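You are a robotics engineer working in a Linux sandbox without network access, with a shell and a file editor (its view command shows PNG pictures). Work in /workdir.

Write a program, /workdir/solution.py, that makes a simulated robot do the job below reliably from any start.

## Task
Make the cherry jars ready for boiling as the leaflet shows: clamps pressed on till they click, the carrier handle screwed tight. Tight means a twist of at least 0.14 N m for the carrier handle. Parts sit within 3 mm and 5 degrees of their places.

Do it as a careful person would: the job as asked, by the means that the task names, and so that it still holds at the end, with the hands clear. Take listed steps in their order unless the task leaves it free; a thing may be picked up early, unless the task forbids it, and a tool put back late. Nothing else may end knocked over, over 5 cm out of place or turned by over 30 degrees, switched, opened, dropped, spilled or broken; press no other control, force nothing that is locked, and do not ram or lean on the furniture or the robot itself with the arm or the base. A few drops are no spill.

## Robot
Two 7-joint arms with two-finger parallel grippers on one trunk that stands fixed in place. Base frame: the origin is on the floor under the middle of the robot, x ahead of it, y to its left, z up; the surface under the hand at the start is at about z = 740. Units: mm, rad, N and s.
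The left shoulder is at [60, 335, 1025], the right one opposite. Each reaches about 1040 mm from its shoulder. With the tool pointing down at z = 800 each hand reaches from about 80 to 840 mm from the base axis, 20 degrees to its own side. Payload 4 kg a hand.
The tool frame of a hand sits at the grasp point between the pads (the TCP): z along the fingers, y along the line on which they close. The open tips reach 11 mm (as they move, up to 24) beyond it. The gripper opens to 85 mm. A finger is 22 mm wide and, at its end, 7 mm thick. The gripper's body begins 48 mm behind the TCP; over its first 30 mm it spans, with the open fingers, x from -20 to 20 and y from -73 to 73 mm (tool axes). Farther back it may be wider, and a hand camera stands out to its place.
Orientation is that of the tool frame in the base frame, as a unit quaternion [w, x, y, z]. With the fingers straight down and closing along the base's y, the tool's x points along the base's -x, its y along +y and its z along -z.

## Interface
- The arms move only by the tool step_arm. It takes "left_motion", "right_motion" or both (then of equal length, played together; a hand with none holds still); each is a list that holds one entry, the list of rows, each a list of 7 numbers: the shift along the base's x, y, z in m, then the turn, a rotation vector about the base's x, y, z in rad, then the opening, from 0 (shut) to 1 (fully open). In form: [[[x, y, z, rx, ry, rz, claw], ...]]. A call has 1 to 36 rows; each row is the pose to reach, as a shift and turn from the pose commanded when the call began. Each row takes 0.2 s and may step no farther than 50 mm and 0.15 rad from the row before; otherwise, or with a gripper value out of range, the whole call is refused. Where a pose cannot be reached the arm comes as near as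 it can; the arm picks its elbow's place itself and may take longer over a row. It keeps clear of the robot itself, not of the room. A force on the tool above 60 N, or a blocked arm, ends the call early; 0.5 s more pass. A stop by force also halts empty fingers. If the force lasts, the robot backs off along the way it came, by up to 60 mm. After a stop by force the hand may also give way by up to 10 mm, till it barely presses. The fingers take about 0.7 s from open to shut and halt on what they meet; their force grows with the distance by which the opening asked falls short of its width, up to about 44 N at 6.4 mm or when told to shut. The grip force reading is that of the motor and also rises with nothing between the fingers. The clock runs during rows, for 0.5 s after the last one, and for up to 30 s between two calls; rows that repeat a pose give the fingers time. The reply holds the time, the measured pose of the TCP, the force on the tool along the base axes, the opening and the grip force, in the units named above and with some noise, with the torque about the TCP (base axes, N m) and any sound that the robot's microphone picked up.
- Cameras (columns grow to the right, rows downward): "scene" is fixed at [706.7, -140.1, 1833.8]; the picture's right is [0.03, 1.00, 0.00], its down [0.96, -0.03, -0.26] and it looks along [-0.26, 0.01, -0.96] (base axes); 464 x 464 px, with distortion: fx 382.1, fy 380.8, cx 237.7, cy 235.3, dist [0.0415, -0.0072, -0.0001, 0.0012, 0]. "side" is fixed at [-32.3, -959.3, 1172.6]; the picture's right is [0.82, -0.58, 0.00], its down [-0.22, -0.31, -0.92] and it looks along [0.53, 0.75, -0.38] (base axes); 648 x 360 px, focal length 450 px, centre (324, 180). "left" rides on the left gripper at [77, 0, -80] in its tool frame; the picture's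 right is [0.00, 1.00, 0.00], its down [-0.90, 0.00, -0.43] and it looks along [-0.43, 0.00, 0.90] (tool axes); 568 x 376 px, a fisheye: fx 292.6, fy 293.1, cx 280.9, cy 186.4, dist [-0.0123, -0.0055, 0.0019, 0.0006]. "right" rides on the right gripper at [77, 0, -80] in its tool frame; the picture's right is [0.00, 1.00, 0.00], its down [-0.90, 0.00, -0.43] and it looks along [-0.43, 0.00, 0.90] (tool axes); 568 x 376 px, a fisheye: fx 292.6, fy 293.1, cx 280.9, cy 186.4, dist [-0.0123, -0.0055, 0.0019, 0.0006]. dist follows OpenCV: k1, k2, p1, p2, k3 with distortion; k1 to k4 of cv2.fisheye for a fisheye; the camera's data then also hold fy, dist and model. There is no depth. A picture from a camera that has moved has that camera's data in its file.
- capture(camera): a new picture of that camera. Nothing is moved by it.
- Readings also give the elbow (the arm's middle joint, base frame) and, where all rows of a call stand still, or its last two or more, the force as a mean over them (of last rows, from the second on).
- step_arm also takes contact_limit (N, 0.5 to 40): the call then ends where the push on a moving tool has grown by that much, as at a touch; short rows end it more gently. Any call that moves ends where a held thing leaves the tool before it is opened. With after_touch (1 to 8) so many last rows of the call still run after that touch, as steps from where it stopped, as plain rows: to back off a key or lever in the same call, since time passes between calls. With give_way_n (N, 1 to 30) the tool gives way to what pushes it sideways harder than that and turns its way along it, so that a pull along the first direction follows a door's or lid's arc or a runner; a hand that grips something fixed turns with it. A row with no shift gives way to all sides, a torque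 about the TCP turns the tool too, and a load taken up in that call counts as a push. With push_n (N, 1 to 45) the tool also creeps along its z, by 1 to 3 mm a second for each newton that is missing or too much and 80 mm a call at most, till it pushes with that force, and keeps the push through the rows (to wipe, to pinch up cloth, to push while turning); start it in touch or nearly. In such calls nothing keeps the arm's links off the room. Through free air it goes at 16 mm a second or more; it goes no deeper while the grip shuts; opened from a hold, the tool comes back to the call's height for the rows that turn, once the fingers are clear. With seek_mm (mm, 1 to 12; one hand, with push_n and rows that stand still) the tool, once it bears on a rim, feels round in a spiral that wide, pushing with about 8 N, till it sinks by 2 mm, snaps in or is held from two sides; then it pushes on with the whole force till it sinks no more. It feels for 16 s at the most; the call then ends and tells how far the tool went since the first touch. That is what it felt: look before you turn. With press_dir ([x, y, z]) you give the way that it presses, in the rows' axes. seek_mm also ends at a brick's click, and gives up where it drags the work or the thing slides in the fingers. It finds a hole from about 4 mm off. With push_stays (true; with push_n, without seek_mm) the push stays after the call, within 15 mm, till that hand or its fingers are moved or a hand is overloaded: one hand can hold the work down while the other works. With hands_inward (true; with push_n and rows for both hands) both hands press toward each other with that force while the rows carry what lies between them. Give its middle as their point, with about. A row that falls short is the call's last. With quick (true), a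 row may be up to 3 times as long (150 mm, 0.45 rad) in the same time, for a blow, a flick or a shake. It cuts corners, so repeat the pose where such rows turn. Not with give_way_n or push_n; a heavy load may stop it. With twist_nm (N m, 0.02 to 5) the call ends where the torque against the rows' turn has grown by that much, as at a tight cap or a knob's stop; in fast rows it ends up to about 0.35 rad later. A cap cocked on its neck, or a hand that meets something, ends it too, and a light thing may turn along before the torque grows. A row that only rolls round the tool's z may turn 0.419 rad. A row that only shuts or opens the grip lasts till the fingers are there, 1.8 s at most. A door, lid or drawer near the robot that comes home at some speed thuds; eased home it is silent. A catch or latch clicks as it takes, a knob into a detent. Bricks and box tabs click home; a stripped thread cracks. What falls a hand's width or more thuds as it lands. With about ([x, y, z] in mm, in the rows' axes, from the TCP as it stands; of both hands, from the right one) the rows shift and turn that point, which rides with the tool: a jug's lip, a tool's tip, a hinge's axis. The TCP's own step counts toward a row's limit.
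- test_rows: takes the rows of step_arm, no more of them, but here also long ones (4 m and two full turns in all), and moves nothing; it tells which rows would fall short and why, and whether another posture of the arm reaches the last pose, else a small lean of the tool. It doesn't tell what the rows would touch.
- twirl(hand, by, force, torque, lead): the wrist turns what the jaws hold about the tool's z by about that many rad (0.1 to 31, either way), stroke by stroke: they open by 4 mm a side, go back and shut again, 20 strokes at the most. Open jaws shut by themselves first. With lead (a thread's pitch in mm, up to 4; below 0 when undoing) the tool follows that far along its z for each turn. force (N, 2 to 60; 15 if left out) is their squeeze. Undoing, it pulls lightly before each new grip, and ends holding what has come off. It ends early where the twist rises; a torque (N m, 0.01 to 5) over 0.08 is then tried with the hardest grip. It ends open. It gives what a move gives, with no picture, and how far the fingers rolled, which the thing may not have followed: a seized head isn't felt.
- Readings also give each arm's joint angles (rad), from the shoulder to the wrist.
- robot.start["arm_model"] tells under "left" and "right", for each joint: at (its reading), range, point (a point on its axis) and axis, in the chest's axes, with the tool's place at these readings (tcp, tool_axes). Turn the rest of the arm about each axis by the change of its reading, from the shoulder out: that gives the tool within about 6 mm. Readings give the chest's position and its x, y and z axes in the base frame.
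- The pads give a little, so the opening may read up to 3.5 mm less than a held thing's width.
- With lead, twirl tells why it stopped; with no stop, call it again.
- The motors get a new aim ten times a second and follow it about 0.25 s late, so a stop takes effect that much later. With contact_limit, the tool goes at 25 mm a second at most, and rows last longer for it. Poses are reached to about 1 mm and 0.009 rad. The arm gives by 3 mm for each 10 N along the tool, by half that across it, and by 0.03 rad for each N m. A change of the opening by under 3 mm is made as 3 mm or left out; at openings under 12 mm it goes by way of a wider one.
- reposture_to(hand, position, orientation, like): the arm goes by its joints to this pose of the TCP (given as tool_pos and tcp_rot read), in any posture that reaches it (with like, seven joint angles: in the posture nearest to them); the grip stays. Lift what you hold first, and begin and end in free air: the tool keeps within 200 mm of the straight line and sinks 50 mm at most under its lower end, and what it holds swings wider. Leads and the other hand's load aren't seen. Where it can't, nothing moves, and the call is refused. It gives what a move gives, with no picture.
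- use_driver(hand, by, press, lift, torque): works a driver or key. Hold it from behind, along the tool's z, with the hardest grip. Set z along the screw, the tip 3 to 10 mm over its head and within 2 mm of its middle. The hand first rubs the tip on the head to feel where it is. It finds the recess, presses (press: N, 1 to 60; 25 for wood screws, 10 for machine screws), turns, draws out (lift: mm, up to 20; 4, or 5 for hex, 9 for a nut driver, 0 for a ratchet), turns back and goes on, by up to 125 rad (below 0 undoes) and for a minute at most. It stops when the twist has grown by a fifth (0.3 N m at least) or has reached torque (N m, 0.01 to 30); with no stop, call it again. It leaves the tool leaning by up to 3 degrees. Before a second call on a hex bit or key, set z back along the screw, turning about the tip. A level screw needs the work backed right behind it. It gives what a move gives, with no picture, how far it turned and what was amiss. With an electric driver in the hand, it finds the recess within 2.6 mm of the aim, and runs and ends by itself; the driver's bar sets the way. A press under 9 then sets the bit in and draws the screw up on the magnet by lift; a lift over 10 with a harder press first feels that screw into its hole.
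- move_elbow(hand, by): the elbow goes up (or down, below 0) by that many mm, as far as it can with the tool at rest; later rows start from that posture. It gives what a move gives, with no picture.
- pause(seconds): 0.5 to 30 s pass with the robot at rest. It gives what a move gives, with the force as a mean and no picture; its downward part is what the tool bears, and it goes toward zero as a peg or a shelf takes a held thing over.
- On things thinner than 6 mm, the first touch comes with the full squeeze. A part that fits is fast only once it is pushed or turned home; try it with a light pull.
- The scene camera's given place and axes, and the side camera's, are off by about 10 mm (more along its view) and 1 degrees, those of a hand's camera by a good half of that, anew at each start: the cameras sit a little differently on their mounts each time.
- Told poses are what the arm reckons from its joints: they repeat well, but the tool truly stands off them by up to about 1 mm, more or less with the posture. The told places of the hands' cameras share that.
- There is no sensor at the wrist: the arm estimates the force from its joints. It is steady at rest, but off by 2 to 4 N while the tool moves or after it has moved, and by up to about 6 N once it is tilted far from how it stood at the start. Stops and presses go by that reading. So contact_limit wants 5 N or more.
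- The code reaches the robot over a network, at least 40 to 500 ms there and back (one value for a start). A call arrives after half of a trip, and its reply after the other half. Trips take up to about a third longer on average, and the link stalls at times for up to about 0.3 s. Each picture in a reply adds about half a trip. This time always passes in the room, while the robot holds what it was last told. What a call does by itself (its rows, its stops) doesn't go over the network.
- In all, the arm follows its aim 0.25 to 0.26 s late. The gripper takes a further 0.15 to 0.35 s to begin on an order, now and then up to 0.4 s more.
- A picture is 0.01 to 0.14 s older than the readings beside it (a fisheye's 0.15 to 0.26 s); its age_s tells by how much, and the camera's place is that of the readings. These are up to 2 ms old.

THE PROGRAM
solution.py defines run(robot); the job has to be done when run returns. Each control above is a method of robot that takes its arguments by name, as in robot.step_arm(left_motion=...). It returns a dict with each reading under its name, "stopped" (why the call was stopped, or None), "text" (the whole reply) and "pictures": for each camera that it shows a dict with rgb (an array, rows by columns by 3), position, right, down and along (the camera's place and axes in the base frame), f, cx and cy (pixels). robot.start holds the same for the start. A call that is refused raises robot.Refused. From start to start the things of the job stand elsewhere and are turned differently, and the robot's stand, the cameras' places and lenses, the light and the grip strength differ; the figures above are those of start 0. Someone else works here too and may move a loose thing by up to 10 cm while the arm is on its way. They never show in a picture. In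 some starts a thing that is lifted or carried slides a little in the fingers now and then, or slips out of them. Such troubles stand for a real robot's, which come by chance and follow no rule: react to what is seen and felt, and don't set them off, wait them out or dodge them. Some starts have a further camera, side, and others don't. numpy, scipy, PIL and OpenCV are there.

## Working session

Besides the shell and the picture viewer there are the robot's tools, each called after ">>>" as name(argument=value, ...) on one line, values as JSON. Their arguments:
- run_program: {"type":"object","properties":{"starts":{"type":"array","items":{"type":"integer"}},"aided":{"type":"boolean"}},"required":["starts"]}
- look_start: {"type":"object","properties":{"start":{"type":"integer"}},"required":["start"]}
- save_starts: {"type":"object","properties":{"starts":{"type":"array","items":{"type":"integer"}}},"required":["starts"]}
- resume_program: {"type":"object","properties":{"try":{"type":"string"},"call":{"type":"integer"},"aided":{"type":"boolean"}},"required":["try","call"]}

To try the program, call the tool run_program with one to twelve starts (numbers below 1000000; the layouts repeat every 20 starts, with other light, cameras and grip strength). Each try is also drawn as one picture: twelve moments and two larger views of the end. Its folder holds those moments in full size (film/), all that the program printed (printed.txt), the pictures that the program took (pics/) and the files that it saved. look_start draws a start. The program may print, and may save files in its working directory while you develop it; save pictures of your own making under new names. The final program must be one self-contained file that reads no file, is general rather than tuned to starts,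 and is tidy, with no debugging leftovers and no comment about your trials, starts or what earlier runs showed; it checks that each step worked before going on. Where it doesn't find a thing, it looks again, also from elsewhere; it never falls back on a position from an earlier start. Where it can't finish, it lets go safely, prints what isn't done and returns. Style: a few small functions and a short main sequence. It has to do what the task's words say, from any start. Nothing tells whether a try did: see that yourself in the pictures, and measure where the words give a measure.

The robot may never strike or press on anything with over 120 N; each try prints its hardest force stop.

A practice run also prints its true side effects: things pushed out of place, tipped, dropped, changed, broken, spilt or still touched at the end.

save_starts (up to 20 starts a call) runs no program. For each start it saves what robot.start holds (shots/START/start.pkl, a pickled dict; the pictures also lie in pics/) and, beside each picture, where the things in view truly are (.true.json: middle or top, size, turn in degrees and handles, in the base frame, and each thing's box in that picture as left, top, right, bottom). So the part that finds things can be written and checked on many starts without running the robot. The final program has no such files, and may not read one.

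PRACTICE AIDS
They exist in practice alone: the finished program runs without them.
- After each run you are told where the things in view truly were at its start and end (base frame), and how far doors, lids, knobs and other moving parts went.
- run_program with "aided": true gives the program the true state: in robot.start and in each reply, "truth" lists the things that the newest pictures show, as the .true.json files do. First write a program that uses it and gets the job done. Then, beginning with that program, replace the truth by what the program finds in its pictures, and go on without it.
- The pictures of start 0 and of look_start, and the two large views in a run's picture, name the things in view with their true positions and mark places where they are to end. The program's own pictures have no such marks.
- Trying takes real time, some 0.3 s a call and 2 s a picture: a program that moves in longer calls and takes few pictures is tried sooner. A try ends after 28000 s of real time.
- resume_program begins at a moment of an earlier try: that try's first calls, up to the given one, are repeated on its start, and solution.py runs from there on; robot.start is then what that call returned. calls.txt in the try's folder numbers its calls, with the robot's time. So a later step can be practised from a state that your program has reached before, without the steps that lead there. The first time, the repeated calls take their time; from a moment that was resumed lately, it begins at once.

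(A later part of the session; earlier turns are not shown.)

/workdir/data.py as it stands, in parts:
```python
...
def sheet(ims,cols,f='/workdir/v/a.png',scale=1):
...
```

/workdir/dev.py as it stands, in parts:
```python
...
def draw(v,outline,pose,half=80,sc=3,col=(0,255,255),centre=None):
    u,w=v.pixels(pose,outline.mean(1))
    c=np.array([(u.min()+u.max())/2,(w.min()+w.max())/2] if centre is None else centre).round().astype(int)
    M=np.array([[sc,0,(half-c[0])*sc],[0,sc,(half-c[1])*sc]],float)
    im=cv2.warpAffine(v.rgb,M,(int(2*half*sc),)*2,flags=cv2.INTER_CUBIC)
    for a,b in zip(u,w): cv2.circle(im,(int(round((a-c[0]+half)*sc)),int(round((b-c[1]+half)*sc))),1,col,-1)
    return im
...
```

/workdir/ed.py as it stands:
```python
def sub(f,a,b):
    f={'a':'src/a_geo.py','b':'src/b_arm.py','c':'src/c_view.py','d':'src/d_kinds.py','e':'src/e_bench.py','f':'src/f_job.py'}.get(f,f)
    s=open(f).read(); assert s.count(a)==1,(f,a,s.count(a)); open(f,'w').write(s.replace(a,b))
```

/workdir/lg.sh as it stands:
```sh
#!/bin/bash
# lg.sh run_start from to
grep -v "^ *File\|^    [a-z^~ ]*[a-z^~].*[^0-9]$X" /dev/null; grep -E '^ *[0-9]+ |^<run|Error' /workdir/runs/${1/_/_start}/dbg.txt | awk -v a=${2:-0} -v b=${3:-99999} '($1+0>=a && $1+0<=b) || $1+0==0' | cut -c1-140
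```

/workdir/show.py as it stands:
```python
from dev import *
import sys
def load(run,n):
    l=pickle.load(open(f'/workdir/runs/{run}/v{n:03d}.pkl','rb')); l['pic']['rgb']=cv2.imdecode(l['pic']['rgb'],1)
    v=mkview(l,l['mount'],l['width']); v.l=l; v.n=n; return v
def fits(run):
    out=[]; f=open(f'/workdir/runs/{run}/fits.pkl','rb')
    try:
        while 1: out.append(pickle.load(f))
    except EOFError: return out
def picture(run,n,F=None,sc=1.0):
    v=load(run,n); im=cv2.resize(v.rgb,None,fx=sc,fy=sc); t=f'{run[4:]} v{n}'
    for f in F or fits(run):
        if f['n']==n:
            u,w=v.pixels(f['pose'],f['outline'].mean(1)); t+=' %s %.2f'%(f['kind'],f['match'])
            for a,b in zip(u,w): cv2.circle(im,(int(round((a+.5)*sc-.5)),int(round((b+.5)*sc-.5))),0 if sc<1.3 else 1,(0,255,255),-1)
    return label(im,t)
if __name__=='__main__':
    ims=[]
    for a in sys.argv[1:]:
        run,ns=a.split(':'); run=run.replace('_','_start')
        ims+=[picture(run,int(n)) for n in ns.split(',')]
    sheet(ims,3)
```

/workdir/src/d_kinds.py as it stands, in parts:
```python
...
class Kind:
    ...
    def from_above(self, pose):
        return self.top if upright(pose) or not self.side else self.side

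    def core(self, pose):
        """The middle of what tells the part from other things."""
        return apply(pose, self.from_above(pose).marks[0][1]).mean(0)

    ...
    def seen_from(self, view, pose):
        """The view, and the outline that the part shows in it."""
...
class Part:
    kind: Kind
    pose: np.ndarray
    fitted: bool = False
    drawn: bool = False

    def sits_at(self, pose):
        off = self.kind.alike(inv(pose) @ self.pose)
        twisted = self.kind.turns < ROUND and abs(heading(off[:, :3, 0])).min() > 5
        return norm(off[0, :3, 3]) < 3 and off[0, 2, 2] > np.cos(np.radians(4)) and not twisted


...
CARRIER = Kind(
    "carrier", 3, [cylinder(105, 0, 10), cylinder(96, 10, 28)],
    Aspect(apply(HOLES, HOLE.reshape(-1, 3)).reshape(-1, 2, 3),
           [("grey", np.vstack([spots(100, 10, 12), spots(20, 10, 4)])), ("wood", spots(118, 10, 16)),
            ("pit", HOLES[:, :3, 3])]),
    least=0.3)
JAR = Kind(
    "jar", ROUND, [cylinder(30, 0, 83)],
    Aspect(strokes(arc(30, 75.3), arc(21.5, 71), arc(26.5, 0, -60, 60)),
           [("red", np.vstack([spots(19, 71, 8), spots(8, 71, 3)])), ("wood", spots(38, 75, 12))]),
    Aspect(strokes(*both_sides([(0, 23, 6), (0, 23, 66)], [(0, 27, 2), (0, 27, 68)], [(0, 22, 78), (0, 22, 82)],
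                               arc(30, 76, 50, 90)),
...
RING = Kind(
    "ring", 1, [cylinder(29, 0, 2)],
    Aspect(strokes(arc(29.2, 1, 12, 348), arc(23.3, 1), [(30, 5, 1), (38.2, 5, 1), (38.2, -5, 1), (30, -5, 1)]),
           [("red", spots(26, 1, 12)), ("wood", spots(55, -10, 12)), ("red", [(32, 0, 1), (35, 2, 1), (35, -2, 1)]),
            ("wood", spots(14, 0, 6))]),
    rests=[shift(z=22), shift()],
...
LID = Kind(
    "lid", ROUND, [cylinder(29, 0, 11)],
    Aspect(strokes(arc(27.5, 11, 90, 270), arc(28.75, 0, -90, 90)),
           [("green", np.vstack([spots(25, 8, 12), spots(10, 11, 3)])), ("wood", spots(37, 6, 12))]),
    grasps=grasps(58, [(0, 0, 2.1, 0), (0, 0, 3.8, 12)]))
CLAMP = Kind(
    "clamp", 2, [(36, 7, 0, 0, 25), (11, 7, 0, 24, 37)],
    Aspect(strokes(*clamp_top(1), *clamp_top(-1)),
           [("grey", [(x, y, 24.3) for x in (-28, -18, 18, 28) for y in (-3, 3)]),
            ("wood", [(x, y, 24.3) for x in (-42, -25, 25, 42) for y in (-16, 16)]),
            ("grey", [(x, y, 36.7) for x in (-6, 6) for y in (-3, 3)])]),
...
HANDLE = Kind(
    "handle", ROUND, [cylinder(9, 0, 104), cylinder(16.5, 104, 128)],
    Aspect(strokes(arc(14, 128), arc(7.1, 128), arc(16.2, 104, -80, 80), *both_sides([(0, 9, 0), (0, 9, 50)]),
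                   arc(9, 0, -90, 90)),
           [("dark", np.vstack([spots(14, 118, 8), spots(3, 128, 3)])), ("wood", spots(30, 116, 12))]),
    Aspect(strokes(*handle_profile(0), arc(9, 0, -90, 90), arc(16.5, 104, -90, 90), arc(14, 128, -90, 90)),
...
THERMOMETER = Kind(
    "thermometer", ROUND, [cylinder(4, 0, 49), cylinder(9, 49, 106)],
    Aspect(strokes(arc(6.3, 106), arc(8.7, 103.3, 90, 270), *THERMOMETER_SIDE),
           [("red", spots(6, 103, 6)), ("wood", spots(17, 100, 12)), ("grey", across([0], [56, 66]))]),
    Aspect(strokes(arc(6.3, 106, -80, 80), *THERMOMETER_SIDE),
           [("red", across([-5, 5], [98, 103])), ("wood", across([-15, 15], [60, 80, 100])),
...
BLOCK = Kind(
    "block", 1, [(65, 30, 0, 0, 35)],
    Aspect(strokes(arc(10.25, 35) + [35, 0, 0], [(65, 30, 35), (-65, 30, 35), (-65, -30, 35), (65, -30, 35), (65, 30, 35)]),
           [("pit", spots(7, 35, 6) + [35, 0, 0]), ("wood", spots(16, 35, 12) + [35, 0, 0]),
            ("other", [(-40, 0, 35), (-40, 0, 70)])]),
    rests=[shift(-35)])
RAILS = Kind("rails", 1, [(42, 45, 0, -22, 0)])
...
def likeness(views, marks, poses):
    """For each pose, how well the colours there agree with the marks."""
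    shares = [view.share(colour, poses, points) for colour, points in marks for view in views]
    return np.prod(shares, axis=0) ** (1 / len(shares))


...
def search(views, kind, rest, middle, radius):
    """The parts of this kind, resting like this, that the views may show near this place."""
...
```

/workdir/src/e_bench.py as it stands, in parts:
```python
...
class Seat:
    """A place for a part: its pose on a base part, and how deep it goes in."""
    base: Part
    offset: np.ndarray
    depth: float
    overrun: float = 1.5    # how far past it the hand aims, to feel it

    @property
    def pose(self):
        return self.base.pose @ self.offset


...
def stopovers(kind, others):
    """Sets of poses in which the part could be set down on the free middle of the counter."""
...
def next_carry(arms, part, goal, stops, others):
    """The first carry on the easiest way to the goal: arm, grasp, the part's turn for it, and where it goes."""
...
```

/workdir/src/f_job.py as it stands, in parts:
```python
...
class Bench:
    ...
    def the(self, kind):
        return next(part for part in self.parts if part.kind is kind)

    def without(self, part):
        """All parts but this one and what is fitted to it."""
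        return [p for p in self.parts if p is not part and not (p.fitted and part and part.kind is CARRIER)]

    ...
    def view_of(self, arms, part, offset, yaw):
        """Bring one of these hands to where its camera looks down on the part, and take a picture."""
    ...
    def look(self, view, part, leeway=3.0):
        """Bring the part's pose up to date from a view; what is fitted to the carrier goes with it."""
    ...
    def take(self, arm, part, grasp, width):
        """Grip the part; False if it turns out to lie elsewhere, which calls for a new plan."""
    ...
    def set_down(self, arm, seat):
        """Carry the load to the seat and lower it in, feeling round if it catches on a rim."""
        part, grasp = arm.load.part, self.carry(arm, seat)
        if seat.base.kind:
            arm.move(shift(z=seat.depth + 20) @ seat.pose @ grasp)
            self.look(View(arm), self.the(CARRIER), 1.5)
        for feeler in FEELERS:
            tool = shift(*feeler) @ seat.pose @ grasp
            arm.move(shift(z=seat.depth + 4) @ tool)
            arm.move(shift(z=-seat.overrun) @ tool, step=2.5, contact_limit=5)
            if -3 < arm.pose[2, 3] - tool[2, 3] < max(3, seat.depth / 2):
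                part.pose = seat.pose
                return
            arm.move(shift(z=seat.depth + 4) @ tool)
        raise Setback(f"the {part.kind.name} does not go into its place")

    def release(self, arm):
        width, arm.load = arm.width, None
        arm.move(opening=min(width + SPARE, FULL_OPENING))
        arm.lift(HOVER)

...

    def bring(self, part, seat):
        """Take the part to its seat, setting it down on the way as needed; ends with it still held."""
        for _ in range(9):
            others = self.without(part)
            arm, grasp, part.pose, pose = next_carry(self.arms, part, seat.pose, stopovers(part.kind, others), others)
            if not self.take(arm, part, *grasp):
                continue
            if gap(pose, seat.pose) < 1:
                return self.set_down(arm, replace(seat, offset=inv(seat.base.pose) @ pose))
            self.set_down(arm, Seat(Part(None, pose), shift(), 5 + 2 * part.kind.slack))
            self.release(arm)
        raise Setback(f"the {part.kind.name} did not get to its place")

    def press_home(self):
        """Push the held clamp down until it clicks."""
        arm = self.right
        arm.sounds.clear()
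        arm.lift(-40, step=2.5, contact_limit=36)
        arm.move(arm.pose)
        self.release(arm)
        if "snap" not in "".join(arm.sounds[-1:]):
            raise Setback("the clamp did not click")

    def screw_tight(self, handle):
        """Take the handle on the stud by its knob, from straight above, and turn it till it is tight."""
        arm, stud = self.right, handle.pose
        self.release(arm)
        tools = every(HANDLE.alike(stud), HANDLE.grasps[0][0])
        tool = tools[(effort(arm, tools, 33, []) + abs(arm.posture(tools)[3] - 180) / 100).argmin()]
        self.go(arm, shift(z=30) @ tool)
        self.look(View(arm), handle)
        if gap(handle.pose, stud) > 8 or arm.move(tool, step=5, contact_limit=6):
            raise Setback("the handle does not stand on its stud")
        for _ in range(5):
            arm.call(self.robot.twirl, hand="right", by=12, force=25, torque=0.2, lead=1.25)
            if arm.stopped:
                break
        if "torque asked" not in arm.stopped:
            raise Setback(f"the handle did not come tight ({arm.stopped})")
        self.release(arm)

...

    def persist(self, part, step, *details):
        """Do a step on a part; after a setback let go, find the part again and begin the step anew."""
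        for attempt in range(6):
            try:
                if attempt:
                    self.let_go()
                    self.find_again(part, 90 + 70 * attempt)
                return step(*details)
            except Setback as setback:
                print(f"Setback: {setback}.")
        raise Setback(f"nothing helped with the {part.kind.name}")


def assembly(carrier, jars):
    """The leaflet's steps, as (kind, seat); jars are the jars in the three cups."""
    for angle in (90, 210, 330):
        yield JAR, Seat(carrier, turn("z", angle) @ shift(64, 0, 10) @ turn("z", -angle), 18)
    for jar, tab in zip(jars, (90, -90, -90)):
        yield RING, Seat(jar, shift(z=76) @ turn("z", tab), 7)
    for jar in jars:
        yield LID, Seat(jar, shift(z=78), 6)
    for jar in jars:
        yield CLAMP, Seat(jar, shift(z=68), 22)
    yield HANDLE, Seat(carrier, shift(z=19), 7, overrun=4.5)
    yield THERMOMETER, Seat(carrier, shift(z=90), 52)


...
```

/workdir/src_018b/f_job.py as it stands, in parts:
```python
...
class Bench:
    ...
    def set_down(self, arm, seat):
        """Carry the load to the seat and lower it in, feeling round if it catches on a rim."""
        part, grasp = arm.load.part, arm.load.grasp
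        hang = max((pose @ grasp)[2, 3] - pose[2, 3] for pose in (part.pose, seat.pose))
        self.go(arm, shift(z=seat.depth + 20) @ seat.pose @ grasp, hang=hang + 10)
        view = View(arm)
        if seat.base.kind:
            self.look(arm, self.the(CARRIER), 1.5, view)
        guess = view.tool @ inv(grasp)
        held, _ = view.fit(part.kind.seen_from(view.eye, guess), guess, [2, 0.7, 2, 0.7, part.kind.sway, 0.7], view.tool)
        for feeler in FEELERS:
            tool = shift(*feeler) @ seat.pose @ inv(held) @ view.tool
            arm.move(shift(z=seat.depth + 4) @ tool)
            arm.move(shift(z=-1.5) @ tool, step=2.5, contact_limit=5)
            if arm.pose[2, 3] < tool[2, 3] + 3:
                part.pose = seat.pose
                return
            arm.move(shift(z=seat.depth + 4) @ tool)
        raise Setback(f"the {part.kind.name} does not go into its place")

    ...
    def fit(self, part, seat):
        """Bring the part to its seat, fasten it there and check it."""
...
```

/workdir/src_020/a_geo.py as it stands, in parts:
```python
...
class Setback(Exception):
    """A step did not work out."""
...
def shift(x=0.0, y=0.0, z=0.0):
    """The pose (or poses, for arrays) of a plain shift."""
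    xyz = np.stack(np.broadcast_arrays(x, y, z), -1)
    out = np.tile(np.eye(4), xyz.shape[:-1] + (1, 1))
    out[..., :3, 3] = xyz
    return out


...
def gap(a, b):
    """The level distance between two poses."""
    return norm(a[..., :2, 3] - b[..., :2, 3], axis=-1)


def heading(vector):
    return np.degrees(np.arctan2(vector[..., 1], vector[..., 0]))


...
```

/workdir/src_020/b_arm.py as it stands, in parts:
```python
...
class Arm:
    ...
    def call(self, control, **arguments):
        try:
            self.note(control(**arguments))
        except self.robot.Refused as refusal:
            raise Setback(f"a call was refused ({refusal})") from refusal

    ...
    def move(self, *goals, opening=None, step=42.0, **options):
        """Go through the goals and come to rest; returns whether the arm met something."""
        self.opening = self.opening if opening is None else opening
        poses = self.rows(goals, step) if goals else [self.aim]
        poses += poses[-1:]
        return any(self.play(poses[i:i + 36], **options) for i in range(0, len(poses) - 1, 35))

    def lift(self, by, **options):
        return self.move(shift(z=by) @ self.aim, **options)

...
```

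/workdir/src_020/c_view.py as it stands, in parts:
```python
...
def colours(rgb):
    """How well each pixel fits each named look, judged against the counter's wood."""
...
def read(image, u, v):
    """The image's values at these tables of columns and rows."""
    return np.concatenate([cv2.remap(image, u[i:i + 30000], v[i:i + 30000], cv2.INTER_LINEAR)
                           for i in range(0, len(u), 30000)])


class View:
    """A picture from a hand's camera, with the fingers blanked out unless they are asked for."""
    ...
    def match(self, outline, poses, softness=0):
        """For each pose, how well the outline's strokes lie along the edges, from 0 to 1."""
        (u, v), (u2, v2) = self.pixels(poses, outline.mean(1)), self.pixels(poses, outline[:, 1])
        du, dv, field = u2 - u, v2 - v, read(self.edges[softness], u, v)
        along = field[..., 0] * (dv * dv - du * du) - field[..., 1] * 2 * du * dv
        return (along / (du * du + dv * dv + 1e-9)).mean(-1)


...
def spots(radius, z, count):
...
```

```bash
cd /workdir && python - <<'E'
from ed import sub
sub('e','''    overrun: float = 1.5    # how far past it the hand aims, to feel it
''','')
sub('f','arm.move(shift(z=-seat.overrun) @ tool,','arm.move(shift(z=-1.5) @ tool,')
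sub('f','Seat(carrier, shift(z=19), 7, overrun=4.5)','Seat(carrier, shift(z=14), 14)')
sub('d','''    fitted: bool = False
    drawn: bool = False
''','''    fitted: bool = False
    drawn: bool = False     # a ring that has been drawn out on its rails
    clicked: bool = False   # a clamp that has snapped on
''')
s=open('src/f_job.py').read()
a=s.index('    def bring(self'); b=s.index('    def persist(self')
s=s[:a]+'''    def bring(self, part, seat):
        """Take the part to its seat, setting it down on the way as needed; ends with it still held."""
        for _ in range(12):
            others = self.without(part)
            arm, grasp, part.pose, pose = next_carry(self.arms, part, seat.pose, stopovers(part.kind, others), others)
            if not self.take(arm, part, *grasp):
                continue
            if part.kind is HANDLE and gap(part.pose, seat.pose) < 4:
                return
            if gap(pose, seat.pose) < 1:
                return self.set_down(arm, replace(seat, offset=inv(seat.base.pose) @ pose))
            self.set_down(arm, Seat(Part(None, pose), shift(), 5 + 2 * part.kind.slack))
            self.release(arm)
        raise Setback(f"the {part.kind.name} did not get to its place")

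    def press_home(self, arm):
        """Push the held clamp down until it clicks."""
        clamp = arm.load.part
        arm.sounds.clear()
        arm.lift(-40, step=2.5, contact_limit=36)
        arm.move(arm.pose)
        self.release(arm)
        clamp.clicked = "snap" in "".join(arm.sounds[-1:])
        if not clamp.clicked:
            raise Setback("the clamp did not click")

    def screw_tight(self, arm):
        """Turn the held handle on its stud till it is tight."""
        arm.load = None
        for _ in range(5):
            arm.call(self.robot.twirl, hand=arm.side, by=12, force=25, torque=0.2, lead=1.25)
            if "torque asked" in arm.stopped:
                return self.release(arm)
        raise Setback("the handle did not come tight")

    def check(self, part, seat):
        """See that the part, now let go, sits in its seat."""
        view, kind = View(self.right), part.kind
        self.look(view, self.the(CARRIER), 1.5)
        spread = [2, 2, 2, 3, 3, 2] if kind is RING else [2, 2, 0, 0, 0, 2 * (kind is CLAMP)]
        part.pose, match = fit([kind.seen_from(view, seat.pose)], seat.pose, spread, seat.pose)
        if match < kind.least or not part.sits_at(seat.pose):
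            raise Setback(f"the {kind.name} does not sit in its place")

    def install(self, part, seat):
        """Bring the part to its seat unless it is there, fasten it and check it."""
        fasten = {CLAMP: self.press_home, HANDLE: self.screw_tight}.get(part.kind)
        if part.clicked or part.sits_at(seat.pose) and not fasten:
            self.view_of([self.right], part, (0, 0, -110), 180)
        else:
            self.bring(part, seat)
            (fasten or self.release)(self.right)
        self.check(part, seat)
        part.fitted = True

'''+s[b:]
open('src/f_job.py','w').write(s)
E
cat > t21.py <<'E'
from show import *
def tris(run):
    out=[]
    try: f=open(f'/workdir/runs/{run}/tri.pkl','rb')
    except FileNotFoundError: return out
    try:
        while 1: out.append(pickle.load(f))
    except EOFError: return out
KINDS={k.name:k for k in (CARRIER,JAR,RING,LID,CLAMP,HANDLE,THERMOMETER,BLOCK,RAILS)}
def fp(p): return '(%.0f %.0f %.0f y%.0f t%.0f)' % (*p[:3, 3], heading(p[:3, 0] if abs(p[2, 2]) > .7 else p[:3, 2]), np.degrees(np.arccos(min(abs(p[2, 2]), 1))))
if __name__=='__main__':
  for run in sys.argv[1:]:
    run=run.replace('_','_start'); F=fits(run)
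    for t in tris(run):
        K=KINDS[t['kind']]; f=[f for f in F if f['who']=='tri' and f['n']==t['ns'][0]]
        if not f: print(run[9:],t['ns'],K.name,'none'); continue
        V=[load(run,n) for n in t['ns']]; p=f[0]['pose']
        for v in V: v.colours['wood']=np.maximum(v.colours['wood'],.75)
        ms=[v.match(K.seen_from(v,p)[1],p[None])[0] for v in V]; lk=likeness(V,K.from_above(p).marks,p)[0]
        print(run[9:],t['ns'][0],K.name,fp(p),'m%.2f %.2f'%tuple(ms),'l%.2f'%lk,'=%.2f'%(np.mean(ms)*lk),'d%d'%norm(K.core(p)[:2]-t['middle']))
E
python t21.py 020_1 020_3 020_5 020_9 020_11 020_12 020_13 020_16 | sort -k3,3 -s
```

```text
1 [17, 18] jar none
11 [90, 91] handle none
11 [92, 93] handle none
1 110 clamp (547 -52 747 y11 t90) m0.40 0.48 l1.00 =0.44 d81
3 61 clamp (178 -41 736 y97 t42) m0.45 0.43 l0.95 =0.42 d197
3 81 clamp (45 -333 790 y53 t0) m0.90 0.38 l0.91 =0.58 d225
3 83 clamp (78 -377 762 y60 t0) m0.29 0.87 l0.91 =0.53 d55
3 89 clamp (276 -325 742 y81 t89) m0.50 0.43 l1.00 =0.46 d18
3 109 clamp (189 -264 832 y13 t0) m0.08 0.86 l0.89 =0.42 d110
3 111 clamp (90 -355 790 y63 t0) m0.46 0.85 l0.92 =0.60 d134
5 71 clamp (478 -13 747 y-176 t90) m0.43 0.40 l1.00 =0.42 d124
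5 85 clamp (339 123 747 y19 t90) m0.46 0.39 l1.00 =0.42 d22
9 77 clamp (650 37 747 y160 t90) m0.44 0.47 l1.00 =0.45 d182
11 75 clamp (451 33 747 y-174 t90) m0.42 0.44 l0.99 =0.42 d111
12 71 clamp (586 -311 742 y66 t16) m0.29 0.34 l0.89 =0.28 d155
12 75 clamp (422 -450 778 y-75 t58) m0.51 0.36 l0.94 =0.41 d228
12 78 clamp (588 -324 739 y61 t24) m0.43 0.31 l0.94 =0.35 d207
13 71 clamp (618 -130 740 y-2 t0) m0.53 0.52 l1.00 =0.52 d69
1 147 handle (568 -598 749 y175 t86) m0.55 0.56 l0.97 =0.54 d115
1 151 handle (568 -600 749 y174 t86) m0.50 0.50 l0.97 =0.48 d114
1 155 handle (567 -604 749 y171 t86) m0.40 0.51 l0.94 =0.43 d115
3 115 handle (260 -130 749 y51 t86) m0.48 0.44 l0.96 =0.44 d83
3 119 handle (172 -145 738 y88 t87) m0.48 0.37 l0.91 =0.39 d134
3 123 handle (264 -133 749 y53 t86) m0.57 0.49 l0.93 =0.49 d198
5 97 handle (647 -279 749 y87 t86) m0.48 0.54 l0.95 =0.48 d47
5 104 handle (631 -264 817 y78 t60) m0.62 0.64 l0.96 =0.60 d111
9 103 handle (866 -221 749 y-96 t86) m0.54 0.60 l0.95 =0.54 d113
9 107 handle (865 -222 749 y-96 t86) m0.47 0.52 l0.94 =0.47 d114
9 113 handle (867 -222 749 y-97 t86) m0.54 0.57 l0.87 =0.49 d111
11 94 handle (810 -150 821 y-98 t81) m0.26 0.30 l0.77 =0.22 d155
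12 91 handle (398 -208 749 y25 t86) m0.56 0.53 l0.98 =0.53 d93
12 101 handle (440 -235 749 y90 t86) m0.42 0.46 l0.96 =0.42 d109
12 108 handle (442 -237 749 y90 t86) m0.45 0.40 l0.93 =0.39 d115
13 91 handle (675 -296 749 y-75 t86) m0.55 0.61 l0.96 =0.56 d116
13 95 handle (673 -296 749 y-74 t86) m0.54 0.48 l0.92 =0.47 d115
13 101 handle (671 -297 749 y-73 t86) m0.61 0.59 l0.92 =0.56 d114
16 81 handle (518 -321 749 y156 t86) m0.44 0.51 l0.89 =0.42 d73
1 19 jar (506 -81 784 y-54 t67) m0.26 0.29 l0.88 =0.24 d77
1 21 jar (590 9 767 y64 t88) m0.39 0.47 l0.89 =0.39 d159
1 34 jar (386 202 740 y8 t0) m0.48 0.52 l0.81 =0.40 d7
1 41 jar (467 -64 750 y12 t0) m0.50 0.33 l0.76 =0.31 d4
3 17 jar (589 -299 767 y-145 t88) m0.24 0.23 l0.88 =0.21 d170
3 20 jar (584 -310 767 y-148 t84) m0.23 0.31 l0.86 =0.23 d47
3 22 jar (570 -310 767 y-145 t88) m0.24 0.27 l0.86 =0.22 d48
5 17 jar (486 -147 777 y-138 t88) m0.18 0.28 l0.88 =0.20 d6
5 20 jar (421 -231 767 y-46 t88) m0.21 0.25 l0.87 =0.20 d116
5 23 jar (406 -234 767 y-38 t88) m0.25 0.23 l0.87 =0.21 d29
9 27 jar (521 144 767 y-30 t88) m0.61 0.54 l0.92 =0.53 d43
11 27 jar (602 134 767 y22 t88) m0.47 0.50 l0.88 =0.43 d104
11 29 jar (602 135 767 y23 t88) m0.50 0.56 l0.91 =0.48 d37
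11 31 jar (599 132 767 y24 t88) m0.48 0.46 l0.91 =0.43 d33
12 22 jar (568 -204 767 y-26 t88) m0.60 0.56 l0.91 =0.53 d42
12 24 jar (568 -205 767 y-26 t88) m0.49 0.62 l0.88 =0.49 d37
12 26 jar (567 -204 767 y-27 t88) m0.47 0.49 l0.88 =0.42 d35
13 27 jar (388 -138 771 y162 t88) m0.37 0.47 l0.86 =0.36 d75
13 29 jar (388 -138 767 y162 t88) m0.58 0.60 l0.87 =0.51 d37
13 31 jar (387 -138 767 y163 t88) m0.46 0.51 l0.89 =0.43 d38
16 17 jar (403 -114 767 y98 t88) m0.54 0.47 l0.86 =0.43 d66
1 81 lid (499 74 748 y12 t11) m0.69 0.74 l0.99 =0.71 d145
1 85 lid (417 -19 750 y8 t0) m0.54 0.64 l0.92 =0.54 d126
5 50 lid (356 -299 740 y8 t0) m0.73 0.67 l1.00 =0.70 d19
5 59 lid (319 -123 740 y12 t0) m0.70 0.78 l0.98 =0.72 d0
9 57 lid (604 19 740 y12 t0) m0.77 0.78 l1.00 =0.77 d82
11 52 lid (450 -59 740 y12 t0) m0.81 0.78 l1.00 =0.80 d6
12 59 lid (465 -133 740 y0 t0) m0.78 0.79 l1.00 =0.78 d44
13 51 lid (511 -291 831 y9 t15) m0.49 0.50 l0.87 =0.43 d14
1 59 ring (360 -192 751 y62 t18) m0.45 0.66 l0.93 =0.52 d100
1 61 ring (360 -195 749 y68 t16) m0.71 0.60 l0.94 =0.61 d2
1 63 ring (360 -192 749 y68 t16) m0.67 0.72 l0.94 =0.65 d2
9 43 ring (491 -337 749 y-136 t16) m0.80 0.80 l1.00 =0.80 d66
9 45 ring (490 -337 749 y-136 t15) m0.78 0.80 l0.99 =0.79 d0
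9 47 ring (490 -337 749 y-136 t14) m0.79 0.81 l1.00 =0.79 d0
12 39 ring (533 -376 740 y-60 t0) m0.83 0.84 l0.99 =0.82 d83
13 36 ring (323 -320 759 y-171 t19) m0.73 0.69 l1.00 =0.71 d29
16 40 ring (494 -206 760 y-84 t22) m0.58 0.82 l0.87 =0.61 d35
16 42 ring (493 -206 759 y-84 t22) m0.74 0.69 l0.87 =0.62 d0
16 44 ring (494 -206 760 y-84 t22) m0.86 0.71 l0.89 =0.70 d0
16 49 ring (575 -426 752 y-90 t27) m0.81 0.81 l1.00 =0.81 d41
16 51 ring (575 -426 753 y-91 t27) m0.80 0.79 l1.00 =0.80 d0
16 53 ring (575 -426 752 y-90 t26) m0.79 0.79 l1.00 =0.79 d0
5 117 thermometer (546 -447 749 y115 t90) m0.64 0.61 l0.89 =0.56 d91
5 119 thermometer (545 -447 749 y115 t90) m0.59 0.63 l0.91 =0.55 d100
5 121 thermometer (548 -446 749 y117 t90) m0.59 0.63 l0.97 =0.59 d100
16 91 thermometer (571 -256 759 y79 t90) m0.41 0.47 l0.74 =0.33 d61
16 93 thermometer (523 -234 785 y46 t90) m0.27 0.19 l0.81 =0.18 d97
16 95 thermometer (559 -248 749 y152 t90) m0.27 0.27 l0.83 =0.22 d62
```

```bash
cd /workdir && python show.py 020_3:61,81,109 020_12:71,75,78 020_16:91,93 020_11:90; ./lg.sh 020_3 330 700 | grep -v "look\|->\|short" | cut -c1-120 | head -90
```

```text
   0 survey   
 334 set_down left seat(350.7 -155.8 747.0 y60 t90)
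 339 DROP clamp (350.7 -155.8 874.0 y60 t90)
 339 SETBACK forced drop
 339 let_go
 341 find_again clamp(351.1 -155.9 747.0 y93 t90) 
 356   v61,62 tri clamp (177.8 -41.1 736.2 y97 t42) m0.44
 356 install clamp(177.8 -41.1 736.2 y97 t42) seat(534.6 -233.4 818.0 y-154 t0)
 356 take right clamp(177.8 -41.1 736.2 y97 t42)  
 366 take right clamp(187.0 -42.6 736.2 y102 t42)  
 371 take right clamp(187.0 -155.3 736.2 y104 t42)  
 375 take right clamp(186.7 -153.2 736.2 y103 t42)  
 380 take right clamp(186.1 -152.8 736.2 y103 t42)  
 385 take right clamp(186.4 -152.4 736.2 y103 t42)  
 389 take right clamp(186.3 -154.4 736.2 y103 t42)  
 394 take right clamp(186.6 -156.0 736.2 y102 t42)  
 398 take right clamp(186.5 -157.0 736.2 y-77 t42)  
 407 SETBACK the fingers did not close on the clamp
 407 let_go
 409 find_again clamp(186.0 -157.3 736.2 y-77 t42) 
 425   v81,82 tri clamp (45.1 -333.3 790.0 y53 t0) m0.64
 425 install clamp(45.1 -333.3 790.0 y53 t0) seat(534.6 -233.4 818.0 y-154 t0)
 425 SETBACK there is no way to take the clamp to its place
 425 let_go
 432 find_again clamp(45.1 -333.3 790.0 y53 t0) 
 449   v83,84 tri clamp (77.9 -377.5 762.0 y60 t0) m0.58
 449 install clamp(77.9 -377.5 762.0 y60 t0) seat(534.6 -233.4 818.0 y-154 t0)
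 449 take right clamp(77.9 -377.5 762.0 y-120 t0)  
 459    ! right (132.6 -293.1 912.1 y33 t42) w38.8 [ 3.  1. -0.] row 7 (right hand): the arm was blocked (arm near the r
 459 SETBACK the right hand was stopped in row 7 (right hand): the arm was blocked (arm near the robot's body); the comm
 459 GAVE UP clamp
 459 let_go
 462 install clamp(284.7 -323.9 747.0 y82 t90) seat(436.0 -280.1 818.0 y-154 t0)
 462 take left clamp(284.7 -323.9 747.0 y82 t90)  
 484 set_down left seat(320.9 -310.0 740.0 y-30 t0)
 499   v87 carry clamp (321.3 -309.4 873.7 y-30 t0) m0.41 d [-0.3  0.2 -0. ] [-0.2 -0.2 -0.1]
 502    ! left (330.2 -295.4 800.8 y-122 t45) w22.0 [ 2. -3.  0.] row 3 (left hand): touch
 505    ! left (330.3 -295.3 800.8 y-122 t45) w22.0 [-1. -2.  1.] row 4 (left hand): touch
 508    ! left (329.1 -294.6 801.5 y-121 t45) w22.0 [-2. -4.  2.] row 3 (left hand): touch
 512    ! left (329.3 -294.9 800.9 y-121 t45) w22.0 [-2. -1. -2.] row 3 (left hand): touch
 515    ! left (329.4 -296.6 800.4 y-121 t45) w22.0 [ 1. -2. -2.] row 3 (left hand): touch
 518    ! left (329.6 -296.0 800.5 y-122 t45) w22.0 [-2. -2.  1.] row 3 (left hand): touch
 521    ! left (329.5 -294.9 800.1 y-122 t44) w22.0 [-1. -1. -2.] row 4 (left hand): touch
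 524    ! left (329.0 -293.3 801.0 y-121 t45) w22.0 [-1. -3.  1.] row 4 (left hand): touch
 527    ! left (329.1 -292.6 801.0 y-121 t45) w22.0 [-1. -3. -0.] row 3 (left hand): touch
 530    ! left (328.9 -296.1 799.5 y-121 t45) w22.0 [-2. -2. -0.] row 4 (left hand): touch
 534    ! left (329.2 -297.1 801.2 y-121 t45) w22.0 [-2. -2.  1.] row 3 (left hand): touch
 536    ! left (328.9 -296.5 800.6 y-121 t45) w22.0 [-1. -1.  1.] row 3 (left hand): touch
 540    ! left (330.0 -296.7 800.6 y-122 t45) w22.0 [ 0. -3.  0.] row 3 (left hand): touch
 540 SETBACK the clamp does not go into its place
 540 let_go
 540 set_down left seat(277.1 -321.2 747.0 y81 t90)
 557   v88 carry clamp (276.4 -322.9 874.5 y81 t89) m0.32 d [-1.3 -0.2  1.4] [-0.  -0.9  0.3]
 565 find_again clamp(277.9 -319.6 747.0 y81 t90) 
 578   v89,90 tri clamp (276.2 -325.3 742.4 y81 t89) m0.46
 578 install clamp(276.2 -325.3 742.4 y81 t89) seat(436.0 -280.1 818.0 y-154 t0)
 578 take left clamp(276.2 -325.3 742.4 y81 t89)  
 597 take left clamp(270.9 -337.8 742.4 y75 t89)  
 602 take left clamp(273.5 -334.9 742.4 y78 t89)  
 607 take left clamp(271.0 -336.7 742.4 y75 t89)  
 613 take left clamp(270.2 -340.6 742.4 y74 t89)  
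 618 take left clamp(270.8 -339.3 742.4 y75 t89)  
 624 take left clamp(270.4 -337.1 742.4 y73 t89)  
 630 take left clamp(270.9 -340.2 742.4 y74 t89)  
 635 take left clamp(271.1 -339.0 742.4 y74 t89)  
 642 SETBACK the clamp did not get to its place
 642 let_go
 645 find_again clamp(271.3 -337.2 742.4 y73 t89) 
 653   v109,110 tri clamp (188.7 -263.6 832.0 y13 t0) m0.47
 653 install clamp(188.7 -263.6 832.0 y13 t0) seat(436.0 -280.1 818.0 y-154 t0)
 653 SETBACK there is no way to take the clamp to its place
 653 let_go
 662 find_again clamp(188.7 -263.6 832.0 y13 t0) 
 678   v111,112 tri clamp (90.4 -355.4 790.0 y63 t0) m0.66
 678 install clamp(90.4 -355.4 790.0 y63 t0) seat(436.0 -280.1 818.0 y-154 t0)
 678 take right clamp(90.4 -355.4 790.0 y-117 t0)  
 689    ! right (143.0 -309.8 917.4 y6 t41) w39.5 [2. 2. 0.] row 14 (right hand): the arm was blocked (arm near the robo
 689 SETBACK the right hand was stopped in row 14 (right hand): the arm was blocked (arm near the robot's body); the com
 689 GAVE UP clamp
 689 let_go
 692 install handle(541.1 -419.3 748.8 y-14 t86) seat(499.4 -285.4 759.0 y-154 t0)
 692 take right handle(541.1 -419.3 748.8 y-14 t86)  
```

View /workdir/v/a.png

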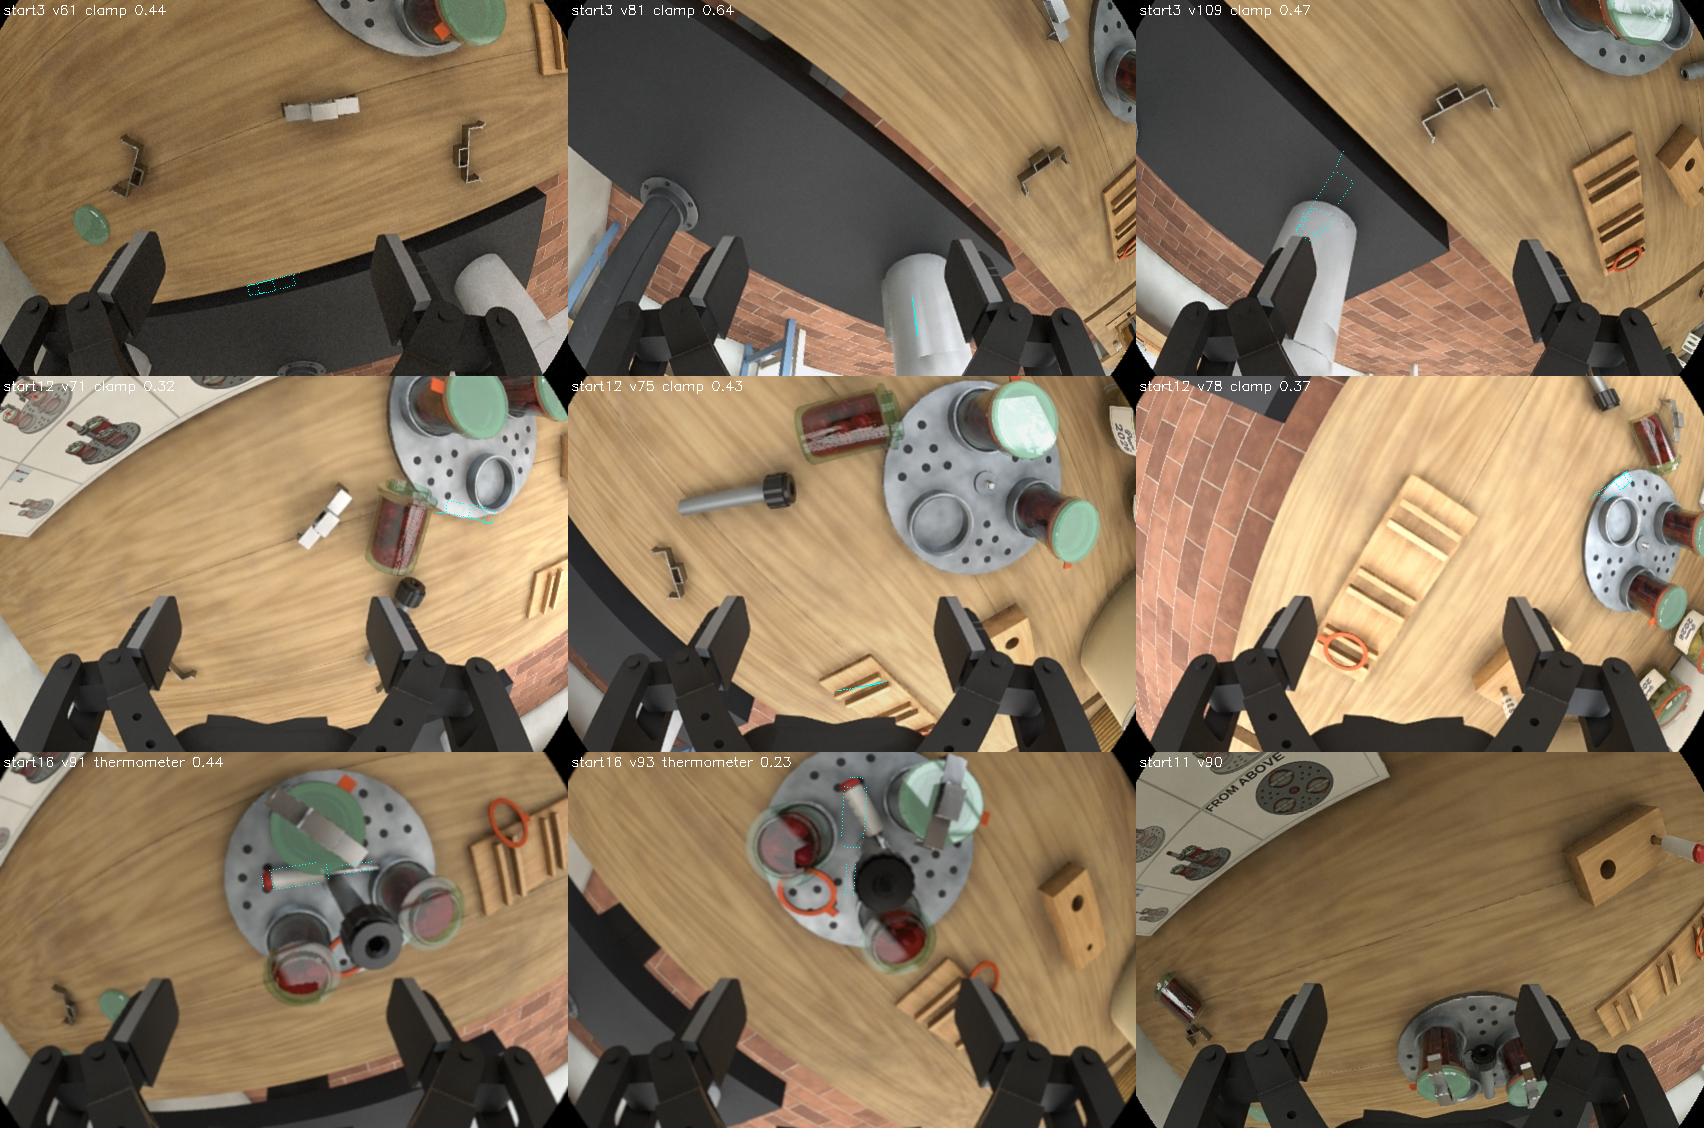

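```bash
cd /workdir && cat > t22.py <<'E'
from t21 import *
ims=[]
for run,ns,c in (('020_start3',(61,62),(345,-150)),('020_start12',(71,72),(520,-170))):
    V=[load(run,n) for n in ns]
    for v in V: v.colours['wood']=np.maximum(v.colours['wood'],.75)
    F=sorted([f for z in (0,10) for f in search(V,CLAMP,shift(z=z),c,70)],key=lambda f:-f.score)
    print([(fp(f.pose),round(float(f.score),2)) for f in F[:4]])
    for v in V: ims.append(draw(v,CLAMP.seen_from(v,F[0].pose)[1],F[0].pose,70,3))
sheet(ims,4)
E
python t22.py
```

```text
[]Traceback (most recent call last):
  File "/workdir/t22.py", line 8, in <module>
    for v in V: ims.append(draw(v,CLAMP.seen_from(v,F[0].pose)[1],F[0].pose,70,3))
                                                    ~^^^
IndexError: list index out of range
```

View /workdir/v/a.png

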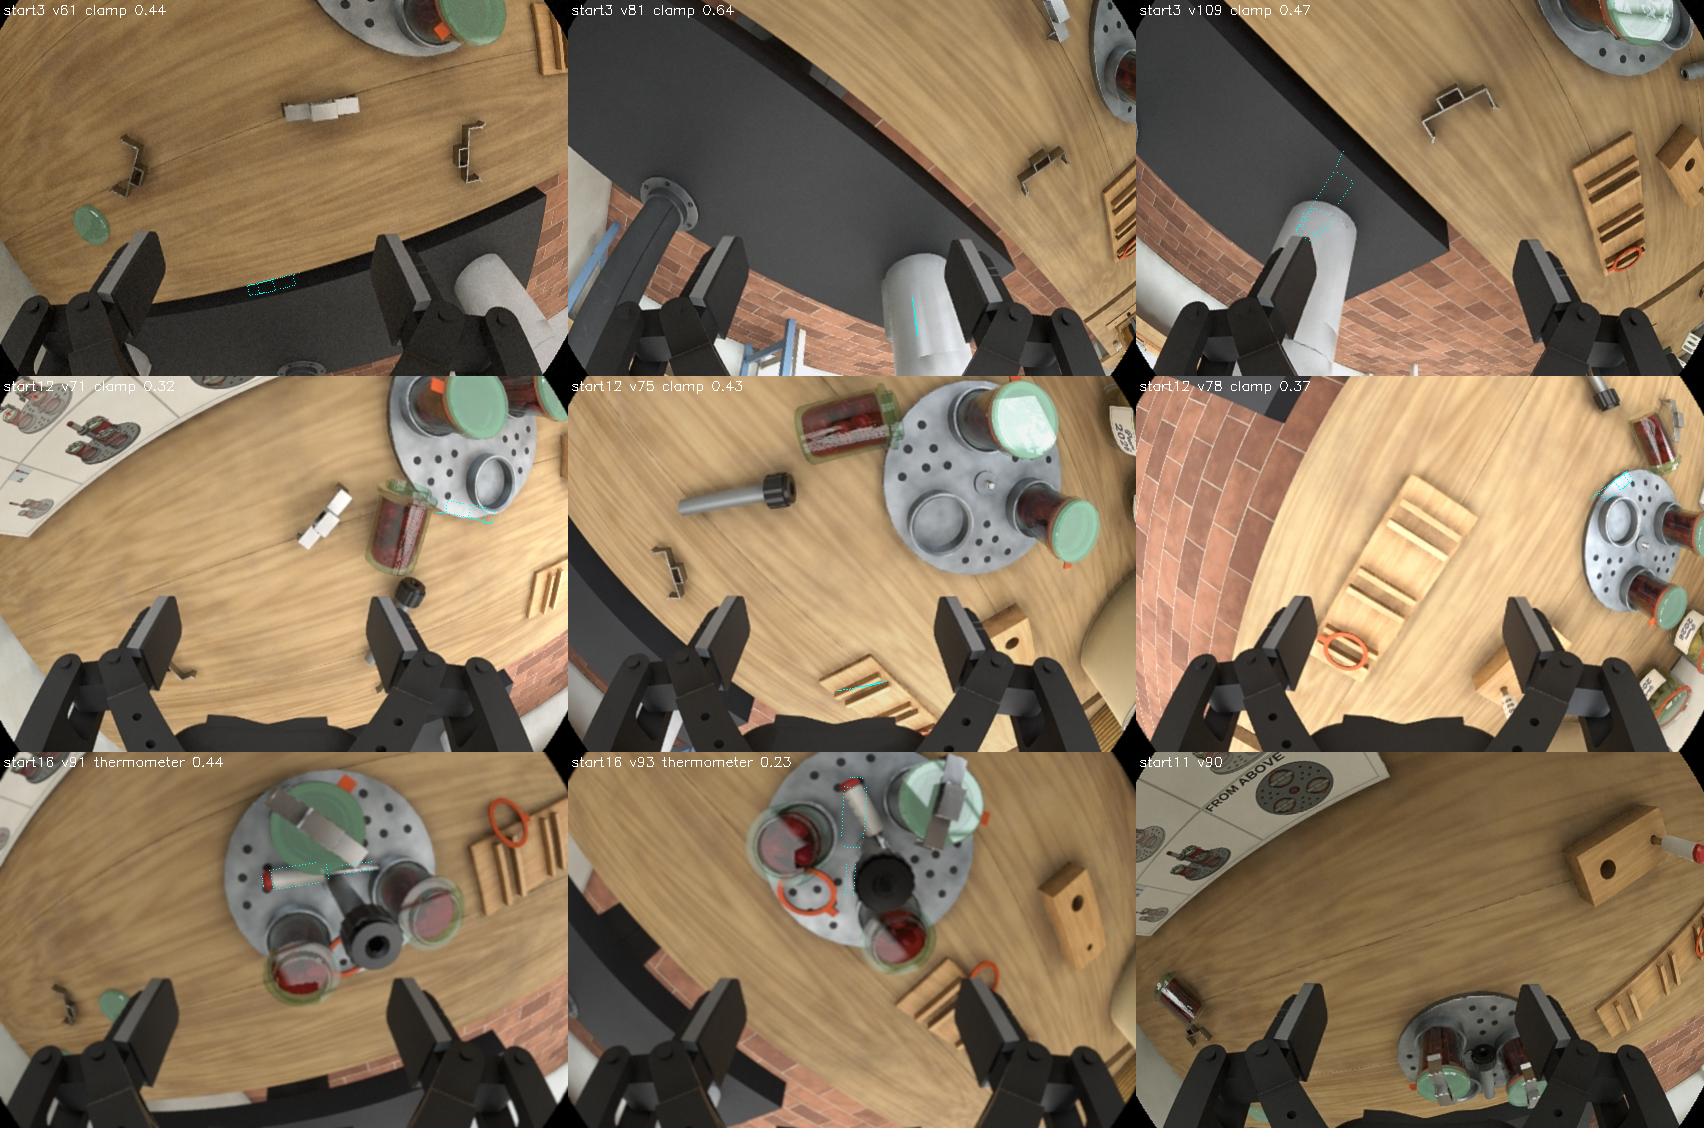

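```bash
cd /workdir && python - <<'E'
from ed import sub
sub('d','''           [("grey", [(x, y, 24.3) for x in (-28, -18, 18, 28) for y in (-3, 3)]),
            ("wood", [(x, y, 24.3) for x in (-42, -25, 25, 42) for y in (-16, 16)]),
            ("grey", [(x, y, 36.7) for x in (-6, 6) for y in (-3, 3)])]),''','''           [("grey", spots(4, 36.7, 6)), ("wood", [(x, y, 24.3) for x in (-42, -25, 25, 42) for y in (-16, 16)]),
            ("grey", [(x, y, 24.3) for x in (-28, -18, 18, 28) for y in (-3, 3)])]),''')
E
python t22.py
```

```text
[('(378 -156 740 y79 t0)', 0.59), ('(381 -158 750 y79 t0)', 0.35), ('(377 -182 740 y92 t0)', 0.11)]
[('(534 -224 750 y152 t0)', 0.01), ('(525 -227 740 y149 t0)', 0.01)]
```

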